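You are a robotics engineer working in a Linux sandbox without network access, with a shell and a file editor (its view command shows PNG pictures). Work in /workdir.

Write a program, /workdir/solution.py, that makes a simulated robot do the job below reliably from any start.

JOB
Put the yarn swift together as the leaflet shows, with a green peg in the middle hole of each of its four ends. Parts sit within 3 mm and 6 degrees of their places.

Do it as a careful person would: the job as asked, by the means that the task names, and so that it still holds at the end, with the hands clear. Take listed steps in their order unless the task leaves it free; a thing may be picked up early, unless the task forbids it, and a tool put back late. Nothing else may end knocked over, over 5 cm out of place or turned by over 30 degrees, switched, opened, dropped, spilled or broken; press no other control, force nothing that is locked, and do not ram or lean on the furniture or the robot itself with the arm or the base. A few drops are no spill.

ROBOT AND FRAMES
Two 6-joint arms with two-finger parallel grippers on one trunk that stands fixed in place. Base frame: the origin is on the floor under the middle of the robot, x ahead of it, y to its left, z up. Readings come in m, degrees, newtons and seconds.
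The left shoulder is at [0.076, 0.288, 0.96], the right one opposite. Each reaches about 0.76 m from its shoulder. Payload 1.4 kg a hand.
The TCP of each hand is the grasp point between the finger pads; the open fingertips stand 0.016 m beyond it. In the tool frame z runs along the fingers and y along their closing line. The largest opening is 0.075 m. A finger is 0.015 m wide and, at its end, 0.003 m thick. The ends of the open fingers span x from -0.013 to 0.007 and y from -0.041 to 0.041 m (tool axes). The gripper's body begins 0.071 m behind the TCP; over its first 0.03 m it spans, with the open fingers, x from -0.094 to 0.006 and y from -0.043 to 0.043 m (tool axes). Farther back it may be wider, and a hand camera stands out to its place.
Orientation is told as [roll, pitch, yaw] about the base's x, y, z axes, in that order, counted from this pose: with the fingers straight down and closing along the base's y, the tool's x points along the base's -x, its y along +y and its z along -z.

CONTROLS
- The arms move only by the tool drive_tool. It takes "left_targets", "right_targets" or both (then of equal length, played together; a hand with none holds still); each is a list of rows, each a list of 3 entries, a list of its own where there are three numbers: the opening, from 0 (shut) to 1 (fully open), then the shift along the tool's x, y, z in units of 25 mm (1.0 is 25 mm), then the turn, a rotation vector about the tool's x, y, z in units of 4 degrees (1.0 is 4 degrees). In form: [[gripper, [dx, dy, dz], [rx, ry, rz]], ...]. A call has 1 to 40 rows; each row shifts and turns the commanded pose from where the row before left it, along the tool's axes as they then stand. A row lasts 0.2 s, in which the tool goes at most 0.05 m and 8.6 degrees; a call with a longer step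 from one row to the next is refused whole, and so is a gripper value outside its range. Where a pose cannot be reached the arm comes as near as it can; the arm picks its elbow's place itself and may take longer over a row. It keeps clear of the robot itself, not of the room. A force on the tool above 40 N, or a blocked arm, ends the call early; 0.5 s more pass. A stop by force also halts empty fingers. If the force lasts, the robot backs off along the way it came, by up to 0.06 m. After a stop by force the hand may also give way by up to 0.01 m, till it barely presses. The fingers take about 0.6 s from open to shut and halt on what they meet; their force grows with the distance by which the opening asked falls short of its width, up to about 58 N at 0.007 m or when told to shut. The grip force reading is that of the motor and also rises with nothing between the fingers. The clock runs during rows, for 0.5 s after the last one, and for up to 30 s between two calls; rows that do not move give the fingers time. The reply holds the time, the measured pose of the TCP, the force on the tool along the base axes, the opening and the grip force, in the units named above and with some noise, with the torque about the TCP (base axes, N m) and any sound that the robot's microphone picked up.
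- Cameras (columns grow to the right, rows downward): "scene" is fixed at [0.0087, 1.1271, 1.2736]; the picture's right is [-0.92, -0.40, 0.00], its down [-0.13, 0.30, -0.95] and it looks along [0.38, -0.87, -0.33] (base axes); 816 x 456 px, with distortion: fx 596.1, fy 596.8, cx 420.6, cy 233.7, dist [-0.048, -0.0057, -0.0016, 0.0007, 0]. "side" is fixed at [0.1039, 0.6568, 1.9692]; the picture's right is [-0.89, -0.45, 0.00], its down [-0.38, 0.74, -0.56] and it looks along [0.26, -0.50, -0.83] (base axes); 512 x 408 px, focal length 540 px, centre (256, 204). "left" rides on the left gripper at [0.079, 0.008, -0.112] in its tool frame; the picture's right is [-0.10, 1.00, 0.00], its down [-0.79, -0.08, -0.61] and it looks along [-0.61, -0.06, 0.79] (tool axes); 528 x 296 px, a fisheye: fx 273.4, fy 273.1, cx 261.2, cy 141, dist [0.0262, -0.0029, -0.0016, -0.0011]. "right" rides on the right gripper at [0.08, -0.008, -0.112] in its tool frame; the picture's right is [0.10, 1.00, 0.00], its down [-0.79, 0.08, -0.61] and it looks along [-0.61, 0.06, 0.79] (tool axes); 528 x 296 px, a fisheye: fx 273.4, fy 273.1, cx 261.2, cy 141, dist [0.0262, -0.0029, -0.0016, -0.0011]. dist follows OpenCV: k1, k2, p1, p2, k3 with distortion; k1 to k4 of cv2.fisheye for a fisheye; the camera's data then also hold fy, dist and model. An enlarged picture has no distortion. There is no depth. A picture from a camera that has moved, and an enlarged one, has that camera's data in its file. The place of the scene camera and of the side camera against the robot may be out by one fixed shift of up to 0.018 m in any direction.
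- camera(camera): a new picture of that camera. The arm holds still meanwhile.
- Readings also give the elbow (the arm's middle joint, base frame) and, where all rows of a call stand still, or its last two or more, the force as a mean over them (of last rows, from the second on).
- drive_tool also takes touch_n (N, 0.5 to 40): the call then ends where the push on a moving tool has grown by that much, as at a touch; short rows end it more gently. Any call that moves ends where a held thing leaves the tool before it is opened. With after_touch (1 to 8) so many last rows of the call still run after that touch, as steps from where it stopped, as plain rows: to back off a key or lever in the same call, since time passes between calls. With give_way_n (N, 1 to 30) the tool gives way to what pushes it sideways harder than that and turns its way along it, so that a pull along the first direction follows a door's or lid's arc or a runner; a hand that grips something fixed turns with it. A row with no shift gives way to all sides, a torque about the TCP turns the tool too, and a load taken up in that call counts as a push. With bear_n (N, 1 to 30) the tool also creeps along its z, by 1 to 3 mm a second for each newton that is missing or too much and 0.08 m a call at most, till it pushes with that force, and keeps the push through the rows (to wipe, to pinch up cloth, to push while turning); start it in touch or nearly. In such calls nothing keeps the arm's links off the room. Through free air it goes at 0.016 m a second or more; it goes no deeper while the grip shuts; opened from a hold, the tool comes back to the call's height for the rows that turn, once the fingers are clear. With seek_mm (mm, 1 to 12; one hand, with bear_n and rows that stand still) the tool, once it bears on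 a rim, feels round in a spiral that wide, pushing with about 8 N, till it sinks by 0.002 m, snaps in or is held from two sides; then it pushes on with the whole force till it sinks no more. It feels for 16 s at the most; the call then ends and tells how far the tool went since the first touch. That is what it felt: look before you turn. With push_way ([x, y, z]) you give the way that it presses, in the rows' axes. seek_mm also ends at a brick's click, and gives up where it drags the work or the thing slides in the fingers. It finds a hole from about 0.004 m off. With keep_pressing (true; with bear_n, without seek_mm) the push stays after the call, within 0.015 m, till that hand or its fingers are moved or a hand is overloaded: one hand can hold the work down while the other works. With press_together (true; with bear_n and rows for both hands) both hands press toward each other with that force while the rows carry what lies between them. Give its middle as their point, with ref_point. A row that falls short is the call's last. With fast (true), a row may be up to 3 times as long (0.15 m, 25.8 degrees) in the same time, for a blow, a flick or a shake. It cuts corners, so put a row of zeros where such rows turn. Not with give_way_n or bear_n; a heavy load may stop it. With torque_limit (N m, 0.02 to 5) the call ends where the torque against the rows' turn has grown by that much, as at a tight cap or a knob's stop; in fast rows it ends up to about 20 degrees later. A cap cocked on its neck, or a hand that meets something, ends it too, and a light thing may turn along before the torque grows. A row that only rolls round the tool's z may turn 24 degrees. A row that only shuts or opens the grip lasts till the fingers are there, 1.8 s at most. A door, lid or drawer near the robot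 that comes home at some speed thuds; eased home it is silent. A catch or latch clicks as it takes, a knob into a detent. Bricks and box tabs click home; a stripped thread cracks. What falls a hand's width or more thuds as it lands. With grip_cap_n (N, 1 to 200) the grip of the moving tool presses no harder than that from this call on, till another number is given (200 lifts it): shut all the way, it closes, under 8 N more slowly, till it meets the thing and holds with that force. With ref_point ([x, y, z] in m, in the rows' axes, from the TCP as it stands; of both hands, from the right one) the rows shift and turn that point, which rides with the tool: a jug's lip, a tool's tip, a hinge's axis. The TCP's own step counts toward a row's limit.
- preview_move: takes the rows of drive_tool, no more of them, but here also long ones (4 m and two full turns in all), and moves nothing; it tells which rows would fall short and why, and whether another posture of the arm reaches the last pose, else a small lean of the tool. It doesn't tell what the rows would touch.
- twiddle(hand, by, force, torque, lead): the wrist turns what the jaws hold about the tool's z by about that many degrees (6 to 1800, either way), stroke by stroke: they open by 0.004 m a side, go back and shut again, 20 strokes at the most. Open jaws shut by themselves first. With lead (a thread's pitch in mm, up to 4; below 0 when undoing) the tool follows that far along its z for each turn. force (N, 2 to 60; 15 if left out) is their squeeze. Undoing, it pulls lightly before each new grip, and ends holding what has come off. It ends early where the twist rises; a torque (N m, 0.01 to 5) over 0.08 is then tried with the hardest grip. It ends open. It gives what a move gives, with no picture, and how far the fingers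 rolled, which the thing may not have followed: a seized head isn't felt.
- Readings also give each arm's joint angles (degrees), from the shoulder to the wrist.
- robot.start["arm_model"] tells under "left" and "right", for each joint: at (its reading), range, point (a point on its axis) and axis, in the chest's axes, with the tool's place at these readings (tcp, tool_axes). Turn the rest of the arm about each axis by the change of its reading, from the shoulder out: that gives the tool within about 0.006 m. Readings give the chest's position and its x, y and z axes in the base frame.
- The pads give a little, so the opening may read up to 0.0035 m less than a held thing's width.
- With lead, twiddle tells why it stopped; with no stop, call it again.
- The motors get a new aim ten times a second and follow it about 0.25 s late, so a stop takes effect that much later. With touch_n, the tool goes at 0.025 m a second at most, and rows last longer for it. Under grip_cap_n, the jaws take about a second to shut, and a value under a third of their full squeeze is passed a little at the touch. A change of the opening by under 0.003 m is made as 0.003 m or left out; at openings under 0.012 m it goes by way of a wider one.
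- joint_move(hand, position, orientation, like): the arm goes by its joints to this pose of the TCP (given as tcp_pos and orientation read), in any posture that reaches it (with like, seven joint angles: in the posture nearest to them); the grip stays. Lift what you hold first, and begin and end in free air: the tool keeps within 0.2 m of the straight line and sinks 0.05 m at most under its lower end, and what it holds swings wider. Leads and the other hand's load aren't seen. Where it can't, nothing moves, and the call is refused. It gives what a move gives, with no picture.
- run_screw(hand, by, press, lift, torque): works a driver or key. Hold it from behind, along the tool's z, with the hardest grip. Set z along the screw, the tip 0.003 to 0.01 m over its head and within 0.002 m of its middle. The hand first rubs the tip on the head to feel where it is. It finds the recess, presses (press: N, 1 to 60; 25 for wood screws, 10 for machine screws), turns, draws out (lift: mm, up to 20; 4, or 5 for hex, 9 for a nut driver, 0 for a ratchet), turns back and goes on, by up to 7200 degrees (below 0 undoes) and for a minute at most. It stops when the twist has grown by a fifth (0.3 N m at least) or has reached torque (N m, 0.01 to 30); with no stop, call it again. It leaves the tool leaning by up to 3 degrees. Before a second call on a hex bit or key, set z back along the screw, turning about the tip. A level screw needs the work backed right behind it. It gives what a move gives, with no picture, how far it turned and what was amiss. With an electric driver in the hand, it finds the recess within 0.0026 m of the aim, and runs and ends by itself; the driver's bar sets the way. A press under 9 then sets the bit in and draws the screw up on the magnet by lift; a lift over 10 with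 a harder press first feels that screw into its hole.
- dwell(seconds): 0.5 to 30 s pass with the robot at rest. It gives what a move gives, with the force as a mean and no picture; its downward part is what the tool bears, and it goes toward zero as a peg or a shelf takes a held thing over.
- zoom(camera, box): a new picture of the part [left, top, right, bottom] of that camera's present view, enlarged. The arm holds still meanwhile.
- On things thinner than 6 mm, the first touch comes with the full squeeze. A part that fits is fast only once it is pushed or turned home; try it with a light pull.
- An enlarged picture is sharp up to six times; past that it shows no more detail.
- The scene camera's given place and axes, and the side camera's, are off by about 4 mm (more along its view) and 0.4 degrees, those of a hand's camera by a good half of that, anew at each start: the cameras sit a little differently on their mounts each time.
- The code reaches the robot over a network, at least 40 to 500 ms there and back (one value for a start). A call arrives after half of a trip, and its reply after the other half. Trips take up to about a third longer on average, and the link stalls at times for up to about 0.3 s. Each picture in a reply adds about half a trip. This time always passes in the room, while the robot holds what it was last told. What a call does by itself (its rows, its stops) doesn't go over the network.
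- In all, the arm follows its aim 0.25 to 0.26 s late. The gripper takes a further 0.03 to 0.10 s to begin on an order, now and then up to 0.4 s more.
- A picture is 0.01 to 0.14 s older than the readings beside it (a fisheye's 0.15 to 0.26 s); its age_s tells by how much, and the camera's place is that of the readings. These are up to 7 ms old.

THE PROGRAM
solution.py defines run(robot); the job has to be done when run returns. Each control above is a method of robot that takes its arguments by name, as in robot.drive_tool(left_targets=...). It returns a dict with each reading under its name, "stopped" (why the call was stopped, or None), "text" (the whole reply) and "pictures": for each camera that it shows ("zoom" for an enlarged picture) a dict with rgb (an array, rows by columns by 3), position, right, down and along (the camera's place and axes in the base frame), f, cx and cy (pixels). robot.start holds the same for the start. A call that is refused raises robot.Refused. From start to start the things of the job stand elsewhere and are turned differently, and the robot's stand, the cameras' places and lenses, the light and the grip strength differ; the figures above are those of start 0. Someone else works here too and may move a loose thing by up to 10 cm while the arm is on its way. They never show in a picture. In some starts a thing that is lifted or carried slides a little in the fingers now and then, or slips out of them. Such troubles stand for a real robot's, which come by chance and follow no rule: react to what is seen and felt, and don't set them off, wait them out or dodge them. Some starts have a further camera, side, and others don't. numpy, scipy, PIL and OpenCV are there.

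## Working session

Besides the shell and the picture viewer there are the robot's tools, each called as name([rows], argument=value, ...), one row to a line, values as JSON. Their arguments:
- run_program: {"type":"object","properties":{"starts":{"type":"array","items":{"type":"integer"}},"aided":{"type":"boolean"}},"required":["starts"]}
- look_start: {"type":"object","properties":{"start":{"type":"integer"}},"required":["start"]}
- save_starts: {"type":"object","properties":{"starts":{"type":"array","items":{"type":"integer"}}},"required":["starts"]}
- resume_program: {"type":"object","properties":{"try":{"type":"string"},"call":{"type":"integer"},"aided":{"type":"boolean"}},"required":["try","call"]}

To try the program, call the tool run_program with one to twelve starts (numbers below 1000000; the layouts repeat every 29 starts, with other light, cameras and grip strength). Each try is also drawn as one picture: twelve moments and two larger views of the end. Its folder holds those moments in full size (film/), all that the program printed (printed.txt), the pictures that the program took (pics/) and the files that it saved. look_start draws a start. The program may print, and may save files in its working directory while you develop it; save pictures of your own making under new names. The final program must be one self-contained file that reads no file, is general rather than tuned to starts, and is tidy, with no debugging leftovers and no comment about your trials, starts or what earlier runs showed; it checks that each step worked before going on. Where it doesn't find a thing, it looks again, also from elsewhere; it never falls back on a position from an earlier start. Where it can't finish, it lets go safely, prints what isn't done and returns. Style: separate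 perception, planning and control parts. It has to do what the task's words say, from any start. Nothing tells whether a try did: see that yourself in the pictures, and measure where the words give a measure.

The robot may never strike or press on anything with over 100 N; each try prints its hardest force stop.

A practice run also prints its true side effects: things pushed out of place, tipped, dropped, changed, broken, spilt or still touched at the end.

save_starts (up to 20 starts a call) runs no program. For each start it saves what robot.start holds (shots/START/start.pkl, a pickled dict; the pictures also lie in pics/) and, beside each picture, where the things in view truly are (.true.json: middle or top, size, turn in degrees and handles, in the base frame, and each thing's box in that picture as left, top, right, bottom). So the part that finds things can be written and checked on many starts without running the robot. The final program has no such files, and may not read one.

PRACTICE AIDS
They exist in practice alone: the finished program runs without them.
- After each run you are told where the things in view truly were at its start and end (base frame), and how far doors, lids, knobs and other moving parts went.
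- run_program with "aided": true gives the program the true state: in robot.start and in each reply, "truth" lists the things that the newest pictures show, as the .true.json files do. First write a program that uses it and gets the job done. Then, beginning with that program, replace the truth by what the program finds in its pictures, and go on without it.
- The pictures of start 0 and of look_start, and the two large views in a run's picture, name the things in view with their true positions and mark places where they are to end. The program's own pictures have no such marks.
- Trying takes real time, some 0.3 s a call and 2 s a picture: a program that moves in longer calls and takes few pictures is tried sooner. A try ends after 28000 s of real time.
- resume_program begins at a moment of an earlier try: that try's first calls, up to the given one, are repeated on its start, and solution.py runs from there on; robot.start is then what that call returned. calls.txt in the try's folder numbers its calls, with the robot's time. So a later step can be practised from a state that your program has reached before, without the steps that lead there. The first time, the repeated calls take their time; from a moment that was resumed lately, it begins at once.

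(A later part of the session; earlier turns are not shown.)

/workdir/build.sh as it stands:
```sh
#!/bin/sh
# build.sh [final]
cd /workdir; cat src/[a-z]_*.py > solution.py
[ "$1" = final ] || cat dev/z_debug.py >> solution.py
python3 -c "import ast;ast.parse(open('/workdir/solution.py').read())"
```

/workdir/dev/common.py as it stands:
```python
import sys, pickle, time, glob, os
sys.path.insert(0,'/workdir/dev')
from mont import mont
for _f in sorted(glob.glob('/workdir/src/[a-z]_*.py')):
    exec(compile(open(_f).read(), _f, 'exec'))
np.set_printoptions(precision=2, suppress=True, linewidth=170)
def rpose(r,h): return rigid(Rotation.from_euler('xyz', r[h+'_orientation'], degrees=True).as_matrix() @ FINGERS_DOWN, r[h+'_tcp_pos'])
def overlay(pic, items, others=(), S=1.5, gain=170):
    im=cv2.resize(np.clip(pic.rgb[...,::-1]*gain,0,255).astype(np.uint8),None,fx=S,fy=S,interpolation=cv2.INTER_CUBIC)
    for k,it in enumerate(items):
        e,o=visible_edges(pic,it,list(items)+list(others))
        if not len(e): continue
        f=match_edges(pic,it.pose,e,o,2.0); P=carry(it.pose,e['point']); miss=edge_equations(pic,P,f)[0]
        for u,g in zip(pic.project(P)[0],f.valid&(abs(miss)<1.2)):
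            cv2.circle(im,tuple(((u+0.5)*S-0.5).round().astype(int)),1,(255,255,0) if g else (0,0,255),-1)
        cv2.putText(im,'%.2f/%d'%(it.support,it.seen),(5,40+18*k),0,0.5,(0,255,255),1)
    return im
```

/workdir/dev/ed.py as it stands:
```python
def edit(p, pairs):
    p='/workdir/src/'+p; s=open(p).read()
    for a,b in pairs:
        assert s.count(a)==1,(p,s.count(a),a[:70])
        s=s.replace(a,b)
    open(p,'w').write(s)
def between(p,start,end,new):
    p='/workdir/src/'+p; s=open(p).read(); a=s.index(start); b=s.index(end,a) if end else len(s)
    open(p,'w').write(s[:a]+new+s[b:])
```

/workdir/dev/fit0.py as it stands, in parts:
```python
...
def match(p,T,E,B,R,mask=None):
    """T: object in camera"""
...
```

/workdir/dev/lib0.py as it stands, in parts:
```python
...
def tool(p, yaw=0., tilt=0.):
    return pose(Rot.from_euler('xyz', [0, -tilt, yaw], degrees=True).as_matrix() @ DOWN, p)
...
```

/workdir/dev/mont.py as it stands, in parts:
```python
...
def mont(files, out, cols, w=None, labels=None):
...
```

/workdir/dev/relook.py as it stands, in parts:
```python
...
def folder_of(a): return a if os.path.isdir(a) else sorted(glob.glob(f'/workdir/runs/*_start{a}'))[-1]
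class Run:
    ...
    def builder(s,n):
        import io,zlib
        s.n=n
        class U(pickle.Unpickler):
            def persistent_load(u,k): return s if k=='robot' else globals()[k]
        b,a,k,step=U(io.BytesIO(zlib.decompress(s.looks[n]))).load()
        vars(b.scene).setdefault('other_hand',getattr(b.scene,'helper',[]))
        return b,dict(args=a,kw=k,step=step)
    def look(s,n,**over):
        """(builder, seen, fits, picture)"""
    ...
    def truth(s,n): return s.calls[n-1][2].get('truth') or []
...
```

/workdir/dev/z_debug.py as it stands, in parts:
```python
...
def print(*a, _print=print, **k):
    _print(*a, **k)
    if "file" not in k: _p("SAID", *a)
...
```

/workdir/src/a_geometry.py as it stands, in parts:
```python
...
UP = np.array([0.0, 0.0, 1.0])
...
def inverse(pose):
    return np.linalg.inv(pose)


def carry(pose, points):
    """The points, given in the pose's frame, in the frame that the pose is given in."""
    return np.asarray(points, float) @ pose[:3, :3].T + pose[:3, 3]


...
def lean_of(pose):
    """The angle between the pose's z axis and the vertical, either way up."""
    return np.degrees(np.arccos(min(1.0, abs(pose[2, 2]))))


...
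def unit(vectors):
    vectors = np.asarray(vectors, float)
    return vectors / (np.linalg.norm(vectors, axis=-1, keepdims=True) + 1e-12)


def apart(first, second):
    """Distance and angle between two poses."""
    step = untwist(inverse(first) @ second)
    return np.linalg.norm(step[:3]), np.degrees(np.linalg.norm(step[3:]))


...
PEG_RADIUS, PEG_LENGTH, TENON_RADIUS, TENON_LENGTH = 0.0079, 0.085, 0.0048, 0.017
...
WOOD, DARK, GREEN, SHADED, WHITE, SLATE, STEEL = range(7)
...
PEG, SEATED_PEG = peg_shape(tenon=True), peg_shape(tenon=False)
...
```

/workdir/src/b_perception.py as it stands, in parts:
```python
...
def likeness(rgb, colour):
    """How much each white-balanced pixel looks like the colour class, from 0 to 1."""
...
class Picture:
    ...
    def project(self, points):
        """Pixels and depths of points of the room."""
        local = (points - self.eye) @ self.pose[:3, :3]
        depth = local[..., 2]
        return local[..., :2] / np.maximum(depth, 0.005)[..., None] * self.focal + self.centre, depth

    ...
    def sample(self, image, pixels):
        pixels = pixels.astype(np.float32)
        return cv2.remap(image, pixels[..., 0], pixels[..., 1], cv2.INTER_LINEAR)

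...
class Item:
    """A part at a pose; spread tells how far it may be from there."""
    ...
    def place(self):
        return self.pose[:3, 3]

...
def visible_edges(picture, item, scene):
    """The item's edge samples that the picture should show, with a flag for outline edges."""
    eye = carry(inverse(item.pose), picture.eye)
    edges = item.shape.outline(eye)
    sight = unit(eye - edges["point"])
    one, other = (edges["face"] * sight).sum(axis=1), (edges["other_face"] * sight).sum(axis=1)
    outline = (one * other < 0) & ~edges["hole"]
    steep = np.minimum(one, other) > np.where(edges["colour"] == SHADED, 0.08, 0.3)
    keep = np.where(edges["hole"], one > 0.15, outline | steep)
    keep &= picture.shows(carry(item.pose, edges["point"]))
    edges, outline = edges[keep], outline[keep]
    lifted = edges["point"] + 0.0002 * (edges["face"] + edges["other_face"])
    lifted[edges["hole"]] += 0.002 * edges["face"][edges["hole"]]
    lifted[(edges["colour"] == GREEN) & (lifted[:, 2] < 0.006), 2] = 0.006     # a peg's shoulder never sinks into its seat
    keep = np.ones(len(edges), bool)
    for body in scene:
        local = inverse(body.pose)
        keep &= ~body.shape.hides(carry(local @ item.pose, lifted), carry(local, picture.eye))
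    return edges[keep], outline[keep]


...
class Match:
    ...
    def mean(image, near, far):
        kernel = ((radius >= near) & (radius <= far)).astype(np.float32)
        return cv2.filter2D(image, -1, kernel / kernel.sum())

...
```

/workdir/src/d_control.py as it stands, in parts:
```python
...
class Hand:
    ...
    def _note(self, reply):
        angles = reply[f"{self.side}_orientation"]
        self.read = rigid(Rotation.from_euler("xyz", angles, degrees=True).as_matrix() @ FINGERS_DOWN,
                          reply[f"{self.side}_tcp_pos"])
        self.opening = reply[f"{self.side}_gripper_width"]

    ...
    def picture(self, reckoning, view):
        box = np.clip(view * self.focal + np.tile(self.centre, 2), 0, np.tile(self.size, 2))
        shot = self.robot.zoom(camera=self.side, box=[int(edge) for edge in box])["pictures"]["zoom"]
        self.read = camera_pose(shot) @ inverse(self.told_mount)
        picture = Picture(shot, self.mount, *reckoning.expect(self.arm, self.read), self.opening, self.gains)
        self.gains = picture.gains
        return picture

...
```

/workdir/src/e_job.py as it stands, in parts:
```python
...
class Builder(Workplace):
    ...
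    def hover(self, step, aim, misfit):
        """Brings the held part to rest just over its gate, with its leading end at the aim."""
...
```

```bash
cd /workdir/dev; python3 relook.py s126 237 260 263 s131 240 249 303; grep -n "#22[0-9] r\|#21[0-9] r" ../runs/055_start131/trace.txt
```

```text
237 ['first peg', 'fourth peg'] 2 1.00/134 | 0.94/39 1.00/134
260 ['base', 'cross foot', 'fourth peg', 'lower arm', 'second peg', 'upper arm'] 4 0.38/134 | 0.88/130 | 0.92/113 1.00/85 0.86/130 0.00/8 0.58/100 0.97/216 0.99/434 | 0.92/113 1.00/85 0.86/130 0.60/100 0.97/216 0.99/434
263 ['base', 'cross foot', 'fourth peg', 'lower arm', 'upper arm'] 40 0.21/158 | 0.17/93 | 0.19/113 | 0.20/126 | 0.93/59 1.00/19 0.70/132 0.00/7 1.00/32 0.94/111 1.00/214 | 0.93/58 0.70/132 1.00/32 0.94/111 1.00/214
240 ['base', 'cross foot', 'first peg', 'lower arm', 'upper arm'] 3 0.88/136 | 0.89/136 | 0.91/136 0.67/38 1.00/46 0.99/194 1.00/73
249 ['first peg', 'lower arm'] 3 0.90/128 | 0.91/126 | 0.89/128 0.93/136
303 ['first peg', 'lower arm'] 10 0.17/189 | 0.13/191 | 0.28/127 | 0.41/130 | 0.90/135 | 0.99/125 1.00/128
207:  #211 r p496 lo96 up98 W[1 -1] h2.7 m[-1.2 -0.0] l0.0 t0.0 spin-5.6
211:  #214 r p199 p293 W[1 -1] grasp[1.2 -0.8 107.0][-0.1 -0.3 -0.3] spin-5.6
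213:  #216 r p196 p290 p396 W[0 -1] grasp[-0.9 0.9 58.2][0.0 0.5 0.1] spin-5.6
215:  #218 r p194 p299 p399 W[2 -2] grasp[-3.0 -0.5 5.2][-0.3 1.3 0.1] spin-5.6
217:  #220 r p180 p299 p399 W[1 -2] grasp[1.8 1.2 -2.2][0.3 -0.6 0.2] spin-5.6
219:  #222 r p189 p299 p399 W[1 -2] grasp[1.0 0.1 0.8][0.1 -0.5 0.0] spin-5.6
221:  #225 r p190 p299 p399 W[2 -1] h12.7 m[-290.3 -80.0] l1.4 t0.0 above12.5 dt[9.00 9.00] spin-5.6
```

View /workdir/dev/m1.png

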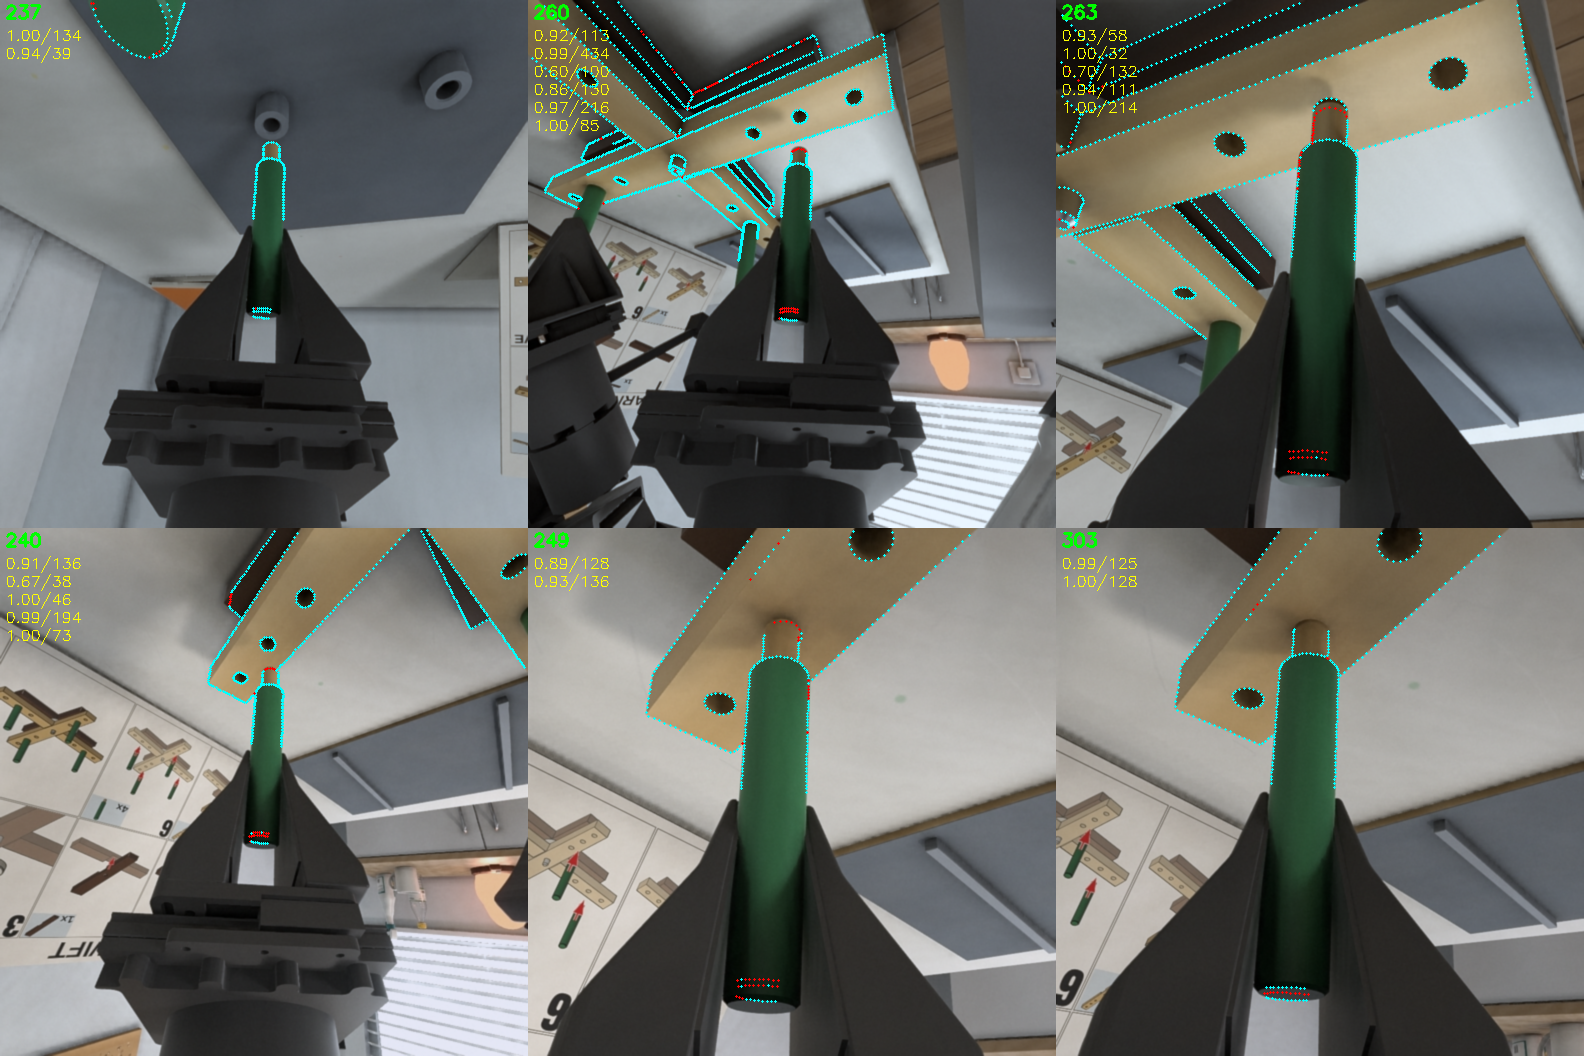

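```bash
cd /workdir/dev; cat t76.py; cat rat.py; python3 - <<'EOF'
from relook import *
R=Run(folder_of('131'))
print([t for t in R.truth(249) if 'peg' in t['name']][:2])
EOF
python3 rat.py 131 222 256 | grep " z " | cut -c1-200; python3 rat.py 126 235 290 | grep " z " | cut -c1-200
```

```text
"""t76.py RUN... : replays looks with a held peg low in its hole; how often it is found, and how far the in-hand pose jumps"""
from relook import *
from multiprocessing import Pool
def one(f):
    try: R=Run(f)
    except Exception: return []
    out=[]
    for n in sorted(k for k in R.looks if k>0 and k in R.files):
        b,L=R.builder(n)
        if not b.load or b.load.name not in PEGS or b.scene.swift is None: continue
        p=b.hand.pose@b.load.pose
        if not (0.78<p[2,3]<0.792 and np.hypot(*(p-b.scene.swift)[:2,3])<0.12): continue
        before=b.load.pose.copy()
        b,seen,fits,q=R.look(n)
        it=b.scene.things[b.load.name]
        host=min(ARMS,key=lambda a:abs(carry(inverse(b.scene.things[a].pose),it.place)[1]))
        loc=carry(inverse(b.scene.things[host].pose)@it.pose,[(0,0,0)])[0]
        out.append((f[-11:],n,b.load.name in seen,it.support,apart(before,b.load.pose)[1],1000*np.hypot(abs(loc[0])-0.105,loc[1]),1000*loc[2]-9,lean_of(b.load.plan.grip.tool),len(fits)))
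    return out
fs=sorted(sum([glob.glob(f'/workdir/runs/{a}_start*') for a in sys.argv[1:]],[]))
with Pool(2) as P: res=sum(P.map(one,fs),[])
A=np.array([r[2:] for r in res],float)
print(len(A),'unseen',int((A[:,0]==0).sum()),'sup<.8',int((A[:,1]<0.8).sum()),'jump>1.5',int((A[:,2]>1.5).sum()),'off>1.5',int((A[:,3]>1.5).sum()),'off>2.5',int((A[:,3]>2.5).sum()),'h<-1',int((A[:,4]<-1).sum()),'fits',A[:,6].mean())
for r in res:
    if not r[2] or r[5]>2: print('%s %d seen%d sup%.2f jump%.1f off%.1f h%.1f tilt%.0f'%r[:8])
"""rat.py START from to : compact view of the swift's true state per call, beside the trace"""
from relook import *
import re
R=Run(folder_of(sys.argv[1])); tr={}
pend=[]
for line in open(R.folder+'/trace.txt'):
    m=re.match(r'  #(\d+) ',line)
    if m:
        h=re.search(r' h-?\d.*',line); tr[int(m[1])]=(' '.join(pend),h[0][:60] if h else ''); pend=[]
    elif re.match(r' +(>|stir|press|jaw)|STEP|TAKE|SAID',line): pend.append(' '.join(line.split()[:3]).replace('> ',''))
for n in range(int(sys.argv[2]),min(int(sys.argv[3]),len(R.calls))+1):
    c=R.calls[n-1]; T=R.truth(n)
    b=[t for t in T if t['name'].endswith('base')]
    if not b: continue
    b=b[0]; o=np.array(b['centre'])
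    arms=[t for t in T if t['name'].endswith('swift arm')]
    pegs=[t for t in T if 'yarn peg' in t['name'] and np.linalg.norm((t['centre']-o)[:2])<0.2]
    pegs.sort(key=lambda t:np.arctan2(*(t['centre']-o)[1::-1]))
    F=c[2].get('left_force') if 'left_targets' in c[1] else c[2].get('right_force') if 'right_targets' in c[1] else None
    print(n,c[0][0],'%6s'%(c[2].get('time_s') or ''),'b%d,%d'%tuple(np.round(o[:2]*1000)),' '.join('a%d/%d/%d'%(round(t['centre'][2]*1000)-779,t['yaw'],min(t['tilt'],180-t['tilt'])) for t in arms),
       ' '.join('p%d/%d/%d'%(round(t['centre'][2]*1000)-822,t['yaw'],t['tilt']) for t in pegs), *tr.get(n,''))
[{'name': 'green yarn peg', 'centre': [0.502, 0.011, 0.841], 'size': [0.016, 0.016, 0.102], 'yaw': -84.0, 'tilt': 2, 'foot_top_z': [0.789, 0.892]}, {'name': 'green yarn peg', 'centre': [0.354, -0.355, 0.798], 'size': [0.016, 0.016, 0.102], 'yaw': -90.0, 'tilt': 0, 'foot_top_z': [0.747, 0.849]}]
222 z        b405,-24 a0/21/0 a0/-69/0 p0/-103/0  
225 z        b405,-24 a0/21/0 a0/-69/0 p0/-103/0 jaw 0 ->  h12.7 m[-290.3 -80.0] l1.4 t0.0 above12.5 dt[9.00 9.00] spi
228 z        b405,-24 a0/21/0 a0/-69/0 p0/-103/0 steady left TAKE fourth peg jaw 40 -> 
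230 z        b405,-24 a0/21/0 a0/-69/0 p0/-103/0  
232 z        b405,-24 a0/21/0 a0/-69/0 p0/-103/0  
234 z        b405,-24 a0/21/0 a0/-69/0 p0/-103/0  
237 z        b405,-24 a0/21/0 a0/-69/0 p0/-104/0 jaw soft ->  h-0.1 m[-0.2 -0.1] l0.3 t0.0 above-0.7 dt[0.02 -0.33] spin5
240 z        b405,-24 a0/21/0 a0/-69/0 p45/-83/2 p0/-104/0   h41.6 m[0.2 2.8] l0.3 t0.0 above42.3 dt[0.44 2.09] spin6.1
241 z        b405,-24 a0/21/0 a0/-69/0 p45/-83/2 p0/-104/0 plug_in  h41.9 m[0.0 2.9] l0.5 t0.0 above42.1 dt[0.65 9.00] spin5.8
243 z        b405,-24 a0/21/0 a0/-69/0 p26/-83/2 p0/-104/0   h23.2 m[0.6 1.3] l0.7 t0.0 above23.4 dt[0.54 9.00] spin5.7
245 z        b405,-24 a0/21/0 a0/-69/0 p22/-84/2 p0/-104/0   h18.7 m[-1.7 -1.2] l0.7 t0.0 above18.8 dt[0.57 9.00] spin5.
247 z        b405,-24 a0/21/0 a0/-69/0 p20/-84/2 p0/-104/0   h16.5 m[-0.3 -0.8] l0.2 t0.0 above16.7 dt[0.61 9.00] spin5.
249 z        b405,-24 a0/21/0 a0/-69/0 p19/-84/2 p0/-104/0   h15.3 m[0.4 -0.5] l0.2 t0.0 above15.2 dt[0.47 9.00] spin5.9
251 z        b405,-24 a0/21/0 a0/-69/0 p17/-84/1 p0/-104/0   h13.9 m[0.3 0.1] l0.3 t0.0 above13.9 dt[0.48 9.00] spin6.0
253 z        b405,-24 a0/21/1 a0/-69/0 p16/-83/2 p0/-104/0   h13.8 m[0.6 -0.8] l0.7 t0.0 above12.6 dt[-0.13 9.00] spin6.
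255 z        b405,-24 a0/22/1 a0/-69/0 p16/-83/2 p0/-104/0   h14.0 m[0.3 -1.5] l0.8 t0.0 above12.9 dt[-0.06 9.00] spin6.
237 z        b349,-62 a0/-98/0 a0/-8/0 p0/-52/0 p0/-32/0 jaw 0 ->  h12.5 m[276.6 -334.8] l0.3 t0.0 above14.5 dt[9.00 9.00]
240 z        b349,-62 a0/-98/0 a0/-8/0 p0/-52/0 p0/-32/0 steady left TAKE third peg jaw 40 -> 
242 z        b349,-62 a0/-98/0 a0/-8/0 p0/-52/0 p0/-32/0  
244 z        b349,-62 a0/-98/0 a0/-8/0 p0/-52/0 p0/-32/0  
246 z        b349,-62 a0/-98/0 a0/-8/0 p0/-52/0 p0/-32/0  
248 z        b349,-62 a0/-98/0 a0/-8/0 p0/-52/0 p0/-32/0  
250 z        b349,-62 a0/-98/0 a0/-8/0 p0/-52/0 p0/-32/0  
252 z        b349,-62 a0/-98/0 a0/-8/0 p0/-52/0 p0/-32/0  
254 z        b349,-62 a0/-98/0 a0/-8/0 p0/-52/0 p0/-32/0  
257 z        b349,-62 a0/-98/0 a0/-8/0 p0/-52/0 p0/-32/0 jaw soft ->  h0.1 m[-0.0 0.2] l0.5 t0.0 above-0.1 dt[0.01 0.17]
260 z        b349,-62 a0/-98/0 a0/-8/0 p0/-54/0 p0/-32/0 p46/-20/1   h43.2 m[4.5 1.5] l3.3 t0.0 above43.8 hand[2.9 0.2 1.0][0.4 
261 z        b349,-62 a0/-98/0 a0/-8/0 p0/-54/0 p0/-32/0 p46/-20/1 plug_in  h43.0 m[4.4 1.7] l3.2 t0.0 above43.8 hand[2.9 0.4 1.0][0.8 
263 z        b349,-62 a0/-98/0 a0/-8/0 p0/-54/0 p0/-32/0 p25/-21/4   h22.5 m[-3.0 0.1] l0.4 t0.0 above23.0 hand[2.9 0.3 1.1][0.5
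265 z        b349,-62 a0/-98/0 a0/-8/0 p0/-54/0 p0/-32/0 p22/-21/3   h19.7 m[0.9 0.6] l0.3 t0.0 above20.2 dt[-0.00 0.17]
267 z        b349,-62 a0/-98/0 a0/-8/0 p0/-54/0 p0/-32/0 p22/-21/3   h19.2 m[0.6 -1.1] l0.6 t0.0 above19.7 dt[-0.00 0.20]
269 z        b349,-62 a0/-98/0 a0/-8/0 p0/-54/0 p0/-32/0 p22/-21/3   h19.1 m[-0.3 -1.1] l0.2 t0.0 above19.8 dt[-0.01 0.22]
271 z        b349,-62 a0/-98/0 a0/-8/0 p0/-54/0 p0/-32/0 p20/-21/3   h17.7 m[-1.2 -1.4] l0.7 t0.0 above18.3 dt[-0.06 0.20]
273 z        b349,-62 a0/-98/0 a0/-8/0 p0/-54/0 p0/-32/0 p21/-21/2   h18.6 m[-0.0 1.5] l0.9 t0.0 above19.3 dt[-0.04 0.24]
275 z        b349,-62 a0/-98/0 a0/-8/0 p0/-54/0 p0/-32/0 p20/-22/3   h17.1 m[-0.3 -1.5] l0.6 t0.0 above17.6 dt[-0.11 0.17]
277 z        b349,-62 a0/-98/0 a0/-8/0 p0/-54/0 p0/-32/0 p22/-21/2   h18.9 m[0.2 0.4] l0.6 t0.0 above19.6 dt[-0.03 0.24]
279 z        b349,-62 a0/-98/0 a0/-8/0 p0/-54/0 p0/-32/0 p18/-21/2   h15.4 m[-0.6 -0.3] l0.5 t0.0 above15.9 dt[-0.12 0.18]
281 z        b349,-62 a0/-98/0 a0/-8/0 p0/-54/0 p0/-32/0 p17/-21/2   h14.4 m[-1.0 0.3] l0.3 t0.0 above14.9 dt[-0.08 0.18]
283 z        b349,-62 a0/-98/0 a0/-9/0 p0/-54/0 p0/-32/0 p17/-21/1   h14.2 m[0.8 0.1] l1.0 t0.0 above14.6 dt[-0.08 0.05]
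285 z        b349,-62 a0/-98/0 a0/-9/1 p1/-54/0 p0/-32/0 p16/-22/2   h14.2 m[1.0 0.2] l0.7 t0.0 above13.7 dt[-0.14 -0.38]
287 z        b349,-62 a0/-99/0 a0/-10/1 p2/-54/1 p0/-33/0 p16/-22/1   h14.1 m[1.3 0.3] l0.8 t0.0 above13.1 dt[-0.20 -0.65] spin-1
289 z        b349,-62 a0/-99/0 a0/-10/1 p2/-54/1 p0/-33/0 p15/-23/1   h14.1 m[1.7 0.5] l0.9 t0.0 above13.1 dt[-0.18 -0.72] spin-1
```

```bash
cd /workdir/dev; cat > t84.py <<'EOF'
"""collects hovering-peg looks with truth: t84.py RUN... -> hover.pkl (folder, call, true height of the shoulder over the seat, true tilt)"""
from relook import *
import re
out=[]
for f in sorted(sum([glob.glob(f'/workdir/runs/{a}_start*') for a in sys.argv[1:]],[])):
    try: R=Run(f)
    except Exception: continue
    L=open(f+'/trace.txt').read().split('\n'); take=None
    for i,l in enumerate(L):
        if l.startswith('   > plug_in'):
            ms=[re.match(r'  #(\d+) .* h(-?[\d.]+) m\S+ \S+ l([\d.]+).* above(-?[\d.]+)',x) for x in L[i+1:i+6]]
            ms=[m for m in ms if m and float(m[2])>17.5]
            if len(ms)<2: continue
            m=ms[1]; n=int(m[1])
            T=[t for t in R.truth(n) if 'yarn peg' in t['name'] and 0.835<t['centre'][2]<0.87]
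            if len(T)==1 and n in R.files: out.append((f,n,1000*T[0]['centre'][2]-821.5,T[0]['tilt'],float(m[4]),float(m[3])))
pickle.dump(out,open('hover.pkl','wb'))
d=np.array([o[4]-o[2] for o in out]); print(len(out),d.mean(),d.std(),np.percentile(d,[1,5,25,50,75,95,99]))
for o in out:
    if abs(o[4]-o[2]-np.median(d))>1.6 or o[3]>=3: print(o[0][-12:],o[1:])
EOF
python3 t84.py 046 049 050 054 055
```

```text
230 -0.6356521739130434 1.7636026025969054 [-8.17 -2.97 -0.8  -0.4   0.2   0.65  1.27]
/046_start60 (216, 27.5, 1, 23.1, 0.8)
/046_start60 (269, 27.5, 4, 23.5, 1.4)
/046_start60 (462, 24.5, 1, 20.4, 1.2)
/046_start60 (508, 26.5, 1, 23.7, 0.6)
/046_start68 (247, 21.5, 1, 22.9, 0.4)
/049_start90 (215, 21.5, 1, 23.2, 1.1)
/050_start87 (250, 21.5, 0, 22.8, 0.4)
/050_start87 (403, 30.5, 10, 21.8, 0.6)
/050_start87 (594, 31.5, 5, 23.5, 1.5)
/050_start87 (622, 39.5, 14, 23.5, 0.9)
/050_start87 (799, 33.5, 5, 25.3, 1.1)
/050_start87 (965, 29.5, 4, 21.4, 2.1)
/050_start87 (1131, 30.5, 4, 23.5, 1.4)
/050_start87 (1297, 28.5, 4, 23.3, 1.4)
/050_start87 (1463, 29.5, 3, 25.2, 1.3)
054_start105 (185, 25.5, 1, 23.3, 1.6)
055_start126 (263, 25.5, 4, 23.0, 0.4)
055_start131 (243, 26.5, 2, 23.4, 0.7)
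```

```bash
cd /workdir/dev; cat > t85.py <<'EOF'
"""crops of the held peg's top in hover looks"""
from relook import *
H=pickle.load(open('hover.pkl','rb'))
bad=[o for o in H if o[4]-o[2]<-2 and 'start87' not in o[0]]+[o for o in H if o[4]-o[2]<-2 and 'start87' in o[0]][:2]
rng=np.random.default_rng(int(sys.argv[1])); good=[H[k] for k in rng.choice(len(H),23,replace=False)]
ims=[]; cache={}
for o in bad+good:
    R=cache.setdefault(o[0],None) or Run(o[0]); cache[o[0]]=R
    b,L=R.builder(o[1]); q=b.hand.picture(b.reckoning,L['args'][0])
    pose=q.tool@b.load.pose; c=q.project(carry(pose,[(0,0,PEG_LENGTH)]))[0][0]
    it=Item(PEG,pose); e,ol=visible_edges(q,it,[it]); px=q.project(carry(pose,e['point']))[0]
    S=2; w=48; x0,y0=int(c[0])-w,int(c[1])-w
    im=np.clip(q.rgb,0,None)**0.6*220; im=cv2.copyMakeBorder(im.clip(0,255).astype(np.uint8),100,100,100,100,0)[y0+100:y0+100+2*w,x0+100:x0+100+2*w,::-1]
    im=cv2.resize(np.ascontiguousarray(im),None,fx=S,fy=S,interpolation=cv2.INTER_CUBIC)
    for p,l in zip(px[::2],ol[::2]): cv2.circle(im,tuple(np.round((p-(x0,y0)+0.5)*S).astype(int)),0,(0,255,255) if l else (0,0,255),-1)
    cv2.putText(im,'%s %.1f t%.0f'%(o[0].split('start')[1],o[4]-o[2],lean_of(b.load.plan.grip.tool)),(2,12),0,0.45,(0,255,0),1); ims.append(im)
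mont(ims,'/workdir/dev/m1.png',8)
EOF
python3 t85.py 0
```

```text
(no output)
```

View /workdir/dev/m1.png

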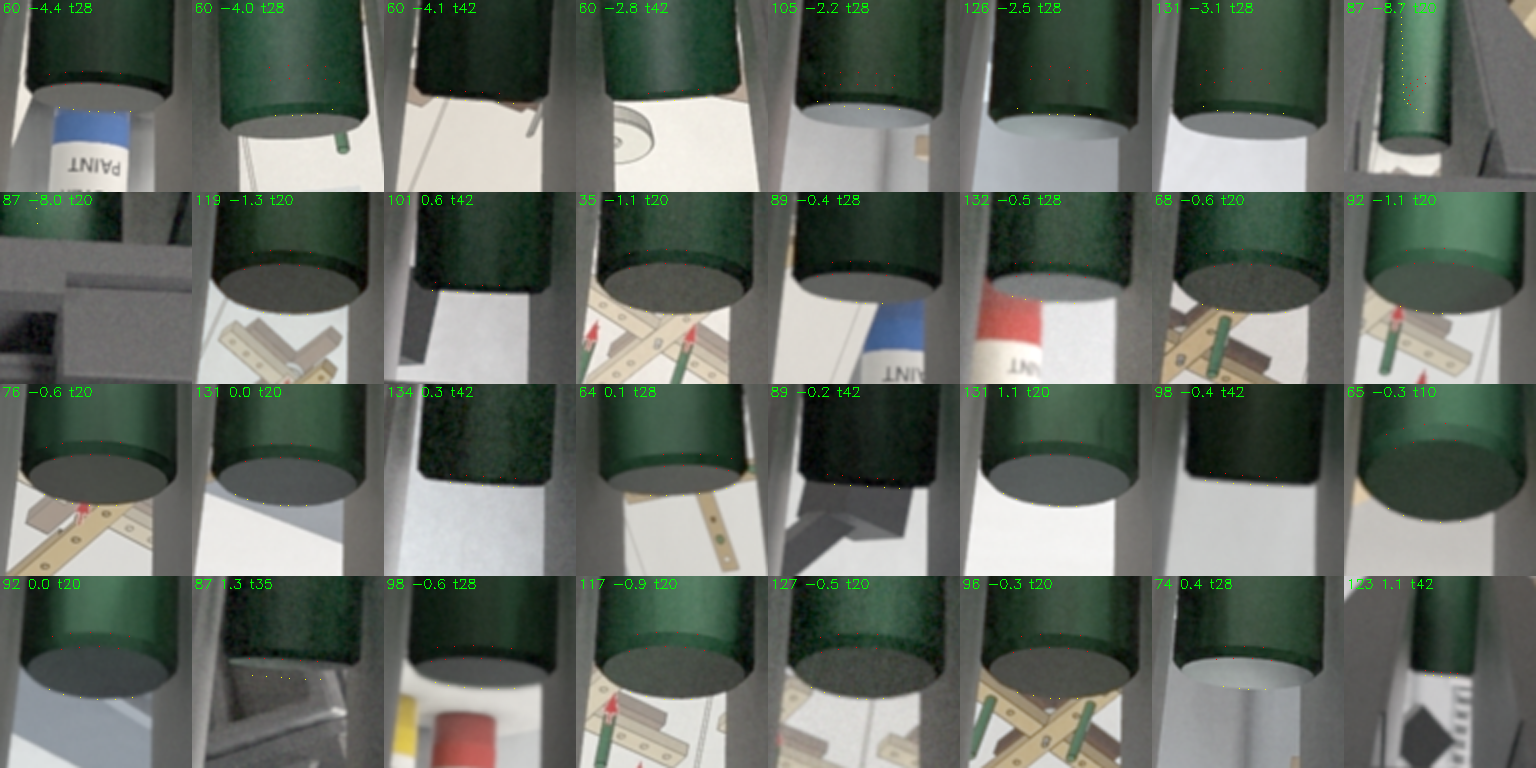

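```bash
cd /workdir/dev; cat > t86.py <<'EOF'
from relook import *
from multiprocessing import Pool
H=[o for o in pickle.load(open('hover.pkl','rb')) if abs(o[4]-o[2]+0.4)<1.1]
def one(o):
    R=Run(o[0]); out=[]
    for n in (o[1],):
        b,seen,fits,q=R.look(n); pose=b.scene.things[b.load.name].pose
        eye=carry(inverse(pose),q.eye); t=unit(eye*(1,1,0)); el=np.degrees(np.arctan2(eye[2]-PEG_LENGTH,np.hypot(*eye[:2])))
        side=np.cross(UP,t); r=PEG_RADIUS-0.001
        def at(sign,off):
            P=np.array([r*(sign*t*np.cos(a)+side*np.sin(a))+PEG_LENGTH*UP for a in np.linspace(-.4,.4,7)])
            px=q.project(carry(pose,P))[0]; d=unit(q.project(carry(pose,P+0.001*UP))[0]-px)
            return q.sample(q.rgb,(px+off*d)[None])[0]
        A=[at(1,-2),at(1,2),at(-1,-2),at(-1,2)]
        out.append([el]+[likeness(a,GREEN).mean() for a in A]+[a[:,1].mean() for a in A])
    return out
with Pool(2) as P: A=np.array(sum(P.map(one,H),[]))
np.set_printoptions(precision=2,suppress=True,linewidth=200)
for lo,hi in zip([-10,2,6,10,14,18,22,26,30,35],[2,6,10,14,18,22,26,30,35,60]):
    B=A[(A[:,0]>=lo)&(A[:,0]<hi)]
    if len(B): print(lo,hi,len(B),'green med',np.median(B[:,1:5],0),'min in',B[:,1].min().round(2),np.percentile(B[:,1],10).round(2),'max out',B[:,2].max().round(2),'light',np.median(B[:,5:],0),'min',B[:,5:].min(0),'max',B[:,5:].max(0))
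EOF
python3 t86.py
```

```text
-10 2 31 green med [0.34 0.   0.96 0.  ] min in 0.0 0.03 max out 0.0 light [0.06 0.94 0.08 0.17] min [0.01 0.17 0.01 0.03] max [0.17 1.1  0.11 0.92]
2 6 31 green med [0.94 0.   0.   0.  ] min in 0.0 0.47 max out 0.13 light [0.04 0.45 0.45 0.8 ] min [0.01 0.07 0.07 0.13] max [0.64 1.03 1.03 1.06]
6 10 4 green med [1. 0. 0. 0.] min in 0.37 0.56 max out 0.0 light [0.11 0.37 0.39 0.67] min [0.04 0.29 0.31 0.49] max [0.15 1.   1.03 0.9 ]
10 14 40 green med [1. 0. 0. 0.] min in 0.84 1.0 max out 0.0 light [0.06 0.29 0.32 0.8 ] min [0.03 0.18 0.22 0.44] max [0.14 0.56 0.64 1.1 ]
18 22 76 green med [1. 0. 0. 0.] min in 0.98 1.0 max out 1.0 light [0.11 0.18 0.19 0.79] min [0.06 0.08 0.08 0.37] max [0.3  0.44 0.53 1.18]
22 26 8 green med [1.   0.11 0.   0.  ] min in 1.0 1.0 max out 0.95 light [0.17 0.15 0.16 0.73] min [0.09 0.08 0.07 0.51] max [0.3  0.19 0.19 1.13]
30 35 5 green med [1.  1.  0.1 0. ] min in 1.0 1.0 max out 1.0 light [0.24 0.13 0.13 0.87] min [0.19 0.11 0.1  0.69] max [0.26 0.14 0.15 0.93]
```

```bash
cd /workdir/dev; cat > t87.py <<'EOF'
"""sequential replay of a peg's looks from before the grip to the hover; height error against the truth"""
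from relook import *
from multiprocessing import Pool
H=[o for o in pickle.load(open('hover.pkl','rb')) if '050_start87' not in o[0]]
if sys.argv[1:]: H=[o for o in H if any(a in o[0] for a in sys.argv[1:])]
def one(o):
    R=Run(o[0]); b,L=R.builder(o[1]); name,side=b.load.name,b.hand.side; seq=[]
    for n in sorted((k for k in R.looks if 0<k<=o[1] and k in R.files),reverse=True):
        b,L=R.builder(n)
        if b.hand.side!=side: continue
        seq.insert(0,n)
        if not b.load: break
    b,seen,fits,q=R.look(seq[0]); pre=b.scene.things[name]; sup=[pre.support if name in seen else 0]
    r=R.calls[seq[0]][2]; b.hand._note(r); cam=inverse(b.hand.pose@b.hand.mount)@pre.pose; first=cam; nf=0
    for n in seq[1:]:
        b,L=R.builder(n); b.load.pose=b.hand.mount@cam
        seen=b.look(*L['args'],**L['kw']); cam=inverse(b.hand.mount)@b.load.pose
        sup.append(b.scene.things[name].support if name in seen else 0)
    it=b.scene.things[name]; above=1000*(it.place[2]-b.scene.swift[2,3])-39
    return o[0][-12:],o[1],above-o[2],lean_of(it.pose),o[3],lean_of(b.load.plan.grip.tool),apart(first,cam)[1],sup
with Pool(2) as P: res=P.map(one,H)
d=np.array([r[2] for r in res]); T=np.array([r[5] for r in res]).round()
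print(len(d),'mean %.2f sd %.2f'%(d.mean(),d.std()),np.percentile(d,[0,1,5,25,50,75,95,99,100]).round(1),'lean err',np.mean([abs(r[3]-r[4]) for r in res]).round(2))
for t in np.unique(T): print(t,(T==t).sum(),'%.2f %.2f'%(d[T==t].mean(),d[T==t].std()),'sup pre/first/last',np.array([[r[7][0],r[7][1],r[7][-1]] for r in res])[T==t].mean(0).round(2))
for r in res:
    if abs(r[2]-np.median(d))>1.6 or min(r[7])<0.7: print('%s %d err%.1f lean%.1f/%d t%.0f jump%.1f'%r[:7],np.round(r[7],2))
EOF
time python3 t87.py
```

```text
219 mean -0.35 sd 0.80 [-4.4 -3.  -1.6 -0.7 -0.4  0.2  0.6  1.1  1.6] lean err 0.45
10.0 5 -0.76 0.63 sup pre/first/last [0.97 0.93 0.89]
20.0 89 -0.42 0.60 sup pre/first/last [0.98 0.97 0.95]
28.0 51 -0.45 1.06 sup pre/first/last [0.89 0.97 0.9 ]
35.0 37 -0.06 0.55 sup pre/first/last [0.94 0.95 0.91]
42.0 34 -0.28 0.95 sup pre/first/last [0.98 0.98 0.97]
58.0 3 -0.25 0.36 sup pre/first/last [0.7  0.87 0.96]
/046_start60 216 err-4.4 lean0.6/1 t28 jump0.2 [0.95 0.97 0.95 1.   0.91]
/046_start60 462 err-4.1 lean0.4/1 t42 jump1.0 [0.98 0.96 1.   0.95 0.98]
/046_start60 508 err-2.8 lean0.2/1 t42 jump0.4 [1.   0.98 0.9  0.98 0.94 0.95]
/046_start64 451 err0.3 lean1.1/1 t58 jump2.8 [0.7  0.63 0.91 0.99 0.98 0.97 1.   1.  ]
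/046_start70 267 err-0.3 lean0.1/0 t28 jump0.1 [0.   1.   0.99 0.99 0.85]
/049_start65 330 err-2.8 lean0.9/2 t28 jump2.2 [0.89 0.98 0.9  0.92 0.91 0.93 0.89 0.88]
/049_start65 735 err-0.5 lean0.5/2 t58 jump1.4 [0.69 0.99 0.96 0.97 0.94 0.94 0.94 0.91 0.95 0.94 0.96 0.94 0.94 0.94 0.94 0.95 0.86 0.91]
/049_start90 215 err1.6 lean0.3/1 t28 jump0.4 [0.97 0.99 1.   0.99 0.98]
/050_start99 259 err-0.5 lean0.4/0 t28 jump0.7 [0.   0.99 0.99 0.99 0.95]
054_start105 185 err-2.2 lean1.1/1 t28 jump1.9 [0.89 1.   1.   0.76 0.81]
054_start116 198 err0.2 lean0.1/0 t28 jump0.3 [0.   0.94 0.98 0.87 0.89]
055_start126 263 err-2.5 lean0.3/4 t28 jump2.7 [0.97 1.   0.86 0.72 0.7 ]
055_start126 500 err-0.5 lean0.4/0 t58 jump0.3 [0.7  1.   0.8  0.76 0.99 1.   0.8  0.8  0.98 0.99 0.78 0.68 0.99 0.99 0.97 0.99 0.97]
055_start131 243 err-3.1 lean0.3/2 t28 jump0.8 [0.89 0.9  0.91 0.8  0.76]
055_start132 285 err-0.5 lean0.5/1 t28 jump0.7 [0.   0.98 0.94 0.98 0.91]
real	3m41.647s
user	6m59.444s
sys	0m1.902s
```

```bash
cd /workdir; cat > /tmp/e3.py <<'EOF'
import sys; sys.path.insert(0,'dev')
from ed import *
edit('b_perception.py',[
("""    outline = (one * other < 0) & ~edges["hole"]
    steep = np.minimum(one, other) > np.where(edges["colour"] == SHADED, 0.08, 0.3)
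    keep = np.where(edges["hole"], one > 0.15, outline | steep)
""","""    painted = np.isin(edges["colour"], (GREEN, SHADED))
    top = painted & (edges["face"][:, 2] > 0.99)
    # Seen at a flat angle, a peg's top mirrors what lies behind it, so the paint seems to end at the near rim.
    mirrors = top & (one > 0.08) & (one < np.where(edges["colour"] == SHADED, 0.28, 0.44))
    one[mirrors], edges["colour"][mirrors] = -1.0, GREEN
    outline = (one * other < 0) & ~edges["hole"]
    steep = (np.minimum(one, other) > 0.28) & (top | ~painted)
    keep = np.where(edges["hole"], one > 0.15, outline | steep)
"""),
])
EOF
python3 /tmp/e3.py; cat dev/common.py | head -20; ./build.sh; cd dev; time python3 t87.py
```

```text
import sys, pickle, time, glob, os
sys.path.insert(0,'/workdir/dev')
from mont import mont
for _f in sorted(glob.glob('/workdir/src/[a-z]_*.py')):
    exec(compile(open(_f).read(), _f, 'exec'))
np.set_printoptions(precision=2, suppress=True, linewidth=170)
def rpose(r,h): return rigid(Rotation.from_euler('xyz', r[h+'_orientation'], degrees=True).as_matrix() @ FINGERS_DOWN, r[h+'_tcp_pos'])
def overlay(pic, items, others=(), S=1.5, gain=170):
    im=cv2.resize(np.clip(pic.rgb[...,::-1]*gain,0,255).astype(np.uint8),None,fx=S,fy=S,interpolation=cv2.INTER_CUBIC)
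    for k,it in enumerate(items):
        e,o=visible_edges(pic,it,list(items)+list(others))
        if not len(e): continue
        f=match_edges(pic,it.pose,e,o,2.0); P=carry(it.pose,e['point']); miss=edge_equations(pic,P,f)[0]
        for u,g in zip(pic.project(P)[0],f.valid&(abs(miss)<1.2)):
            cv2.circle(im,tuple(((u+0.5)*S-0.5).round().astype(int)),1,(255,255,0) if g else (0,0,255),-1)
        cv2.putText(im,'%.2f/%d'%(it.support,it.seen),(5,40+18*k),0,0.5,(0,255,255),1)
    return im
219 mean -0.34 sd 0.82 [-5.9 -3.8 -1.4 -0.7 -0.3  0.1  0.6  1.2  1.8] lean err 0.43
10.0 5 -0.88 0.72 sup pre/first/last [0.97 0.93 0.89]
20.0 89 -0.39 0.60 sup pre/first/last [0.94 0.97 0.95]
28.0 51 -0.38 1.13 sup pre/first/last [0.94 0.98 0.94]
35.0 37 -0.10 0.61 sup pre/first/last [0.91 0.93 0.94]
42.0 34 -0.33 0.93 sup pre/first/last [0.99 0.98 0.97]
58.0 3 -0.26 0.38 sup pre/first/last [0.7  0.88 0.95]
/046_start60 216 err-4.5 lean0.3/1 t28 jump0.1 [0.97 0.97 1.   0.99 1.  ]
/046_start60 462 err-4.1 lean0.4/1 t42 jump1.1 [0.98 0.96 1.   0.96 0.98]
/046_start60 508 err-2.7 lean0.3/1 t42 jump0.4 [1.   0.99 0.94 0.98 0.94 0.95]
/046_start64 451 err0.3 lean0.5/1 t58 jump3.6 [0.7  0.65 0.98 0.99 0.99 0.97 1.   0.97]
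/049_start65 735 err-0.5 lean0.5/2 t58 jump1.5 [0.69 0.99 0.95 0.97 0.94 0.95 0.94 0.93 0.96 0.93 0.96 0.93 0.95 0.95 0.94 0.95 0.88 0.91]
/049_start90 215 err1.8 lean0.2/1 t28 jump0.4 [0.96 0.99 0.98 0.92 0.91]
055_start126 500 err-0.6 lean0.6/0 t58 jump0.5 [0.7  1.   0.8  0.73 0.98 1.   0.8  0.8  0.98 0.99 0.72 0.67 0.99 0.99 0.97 0.98 0.97]
055_start132 285 err-5.9 lean2.9/1 t28 jump3.4 [0.62 0.81 0.97 0.55 0.65]
real	3m54.740s
user	7m34.229s
sys	0m2.003s
```

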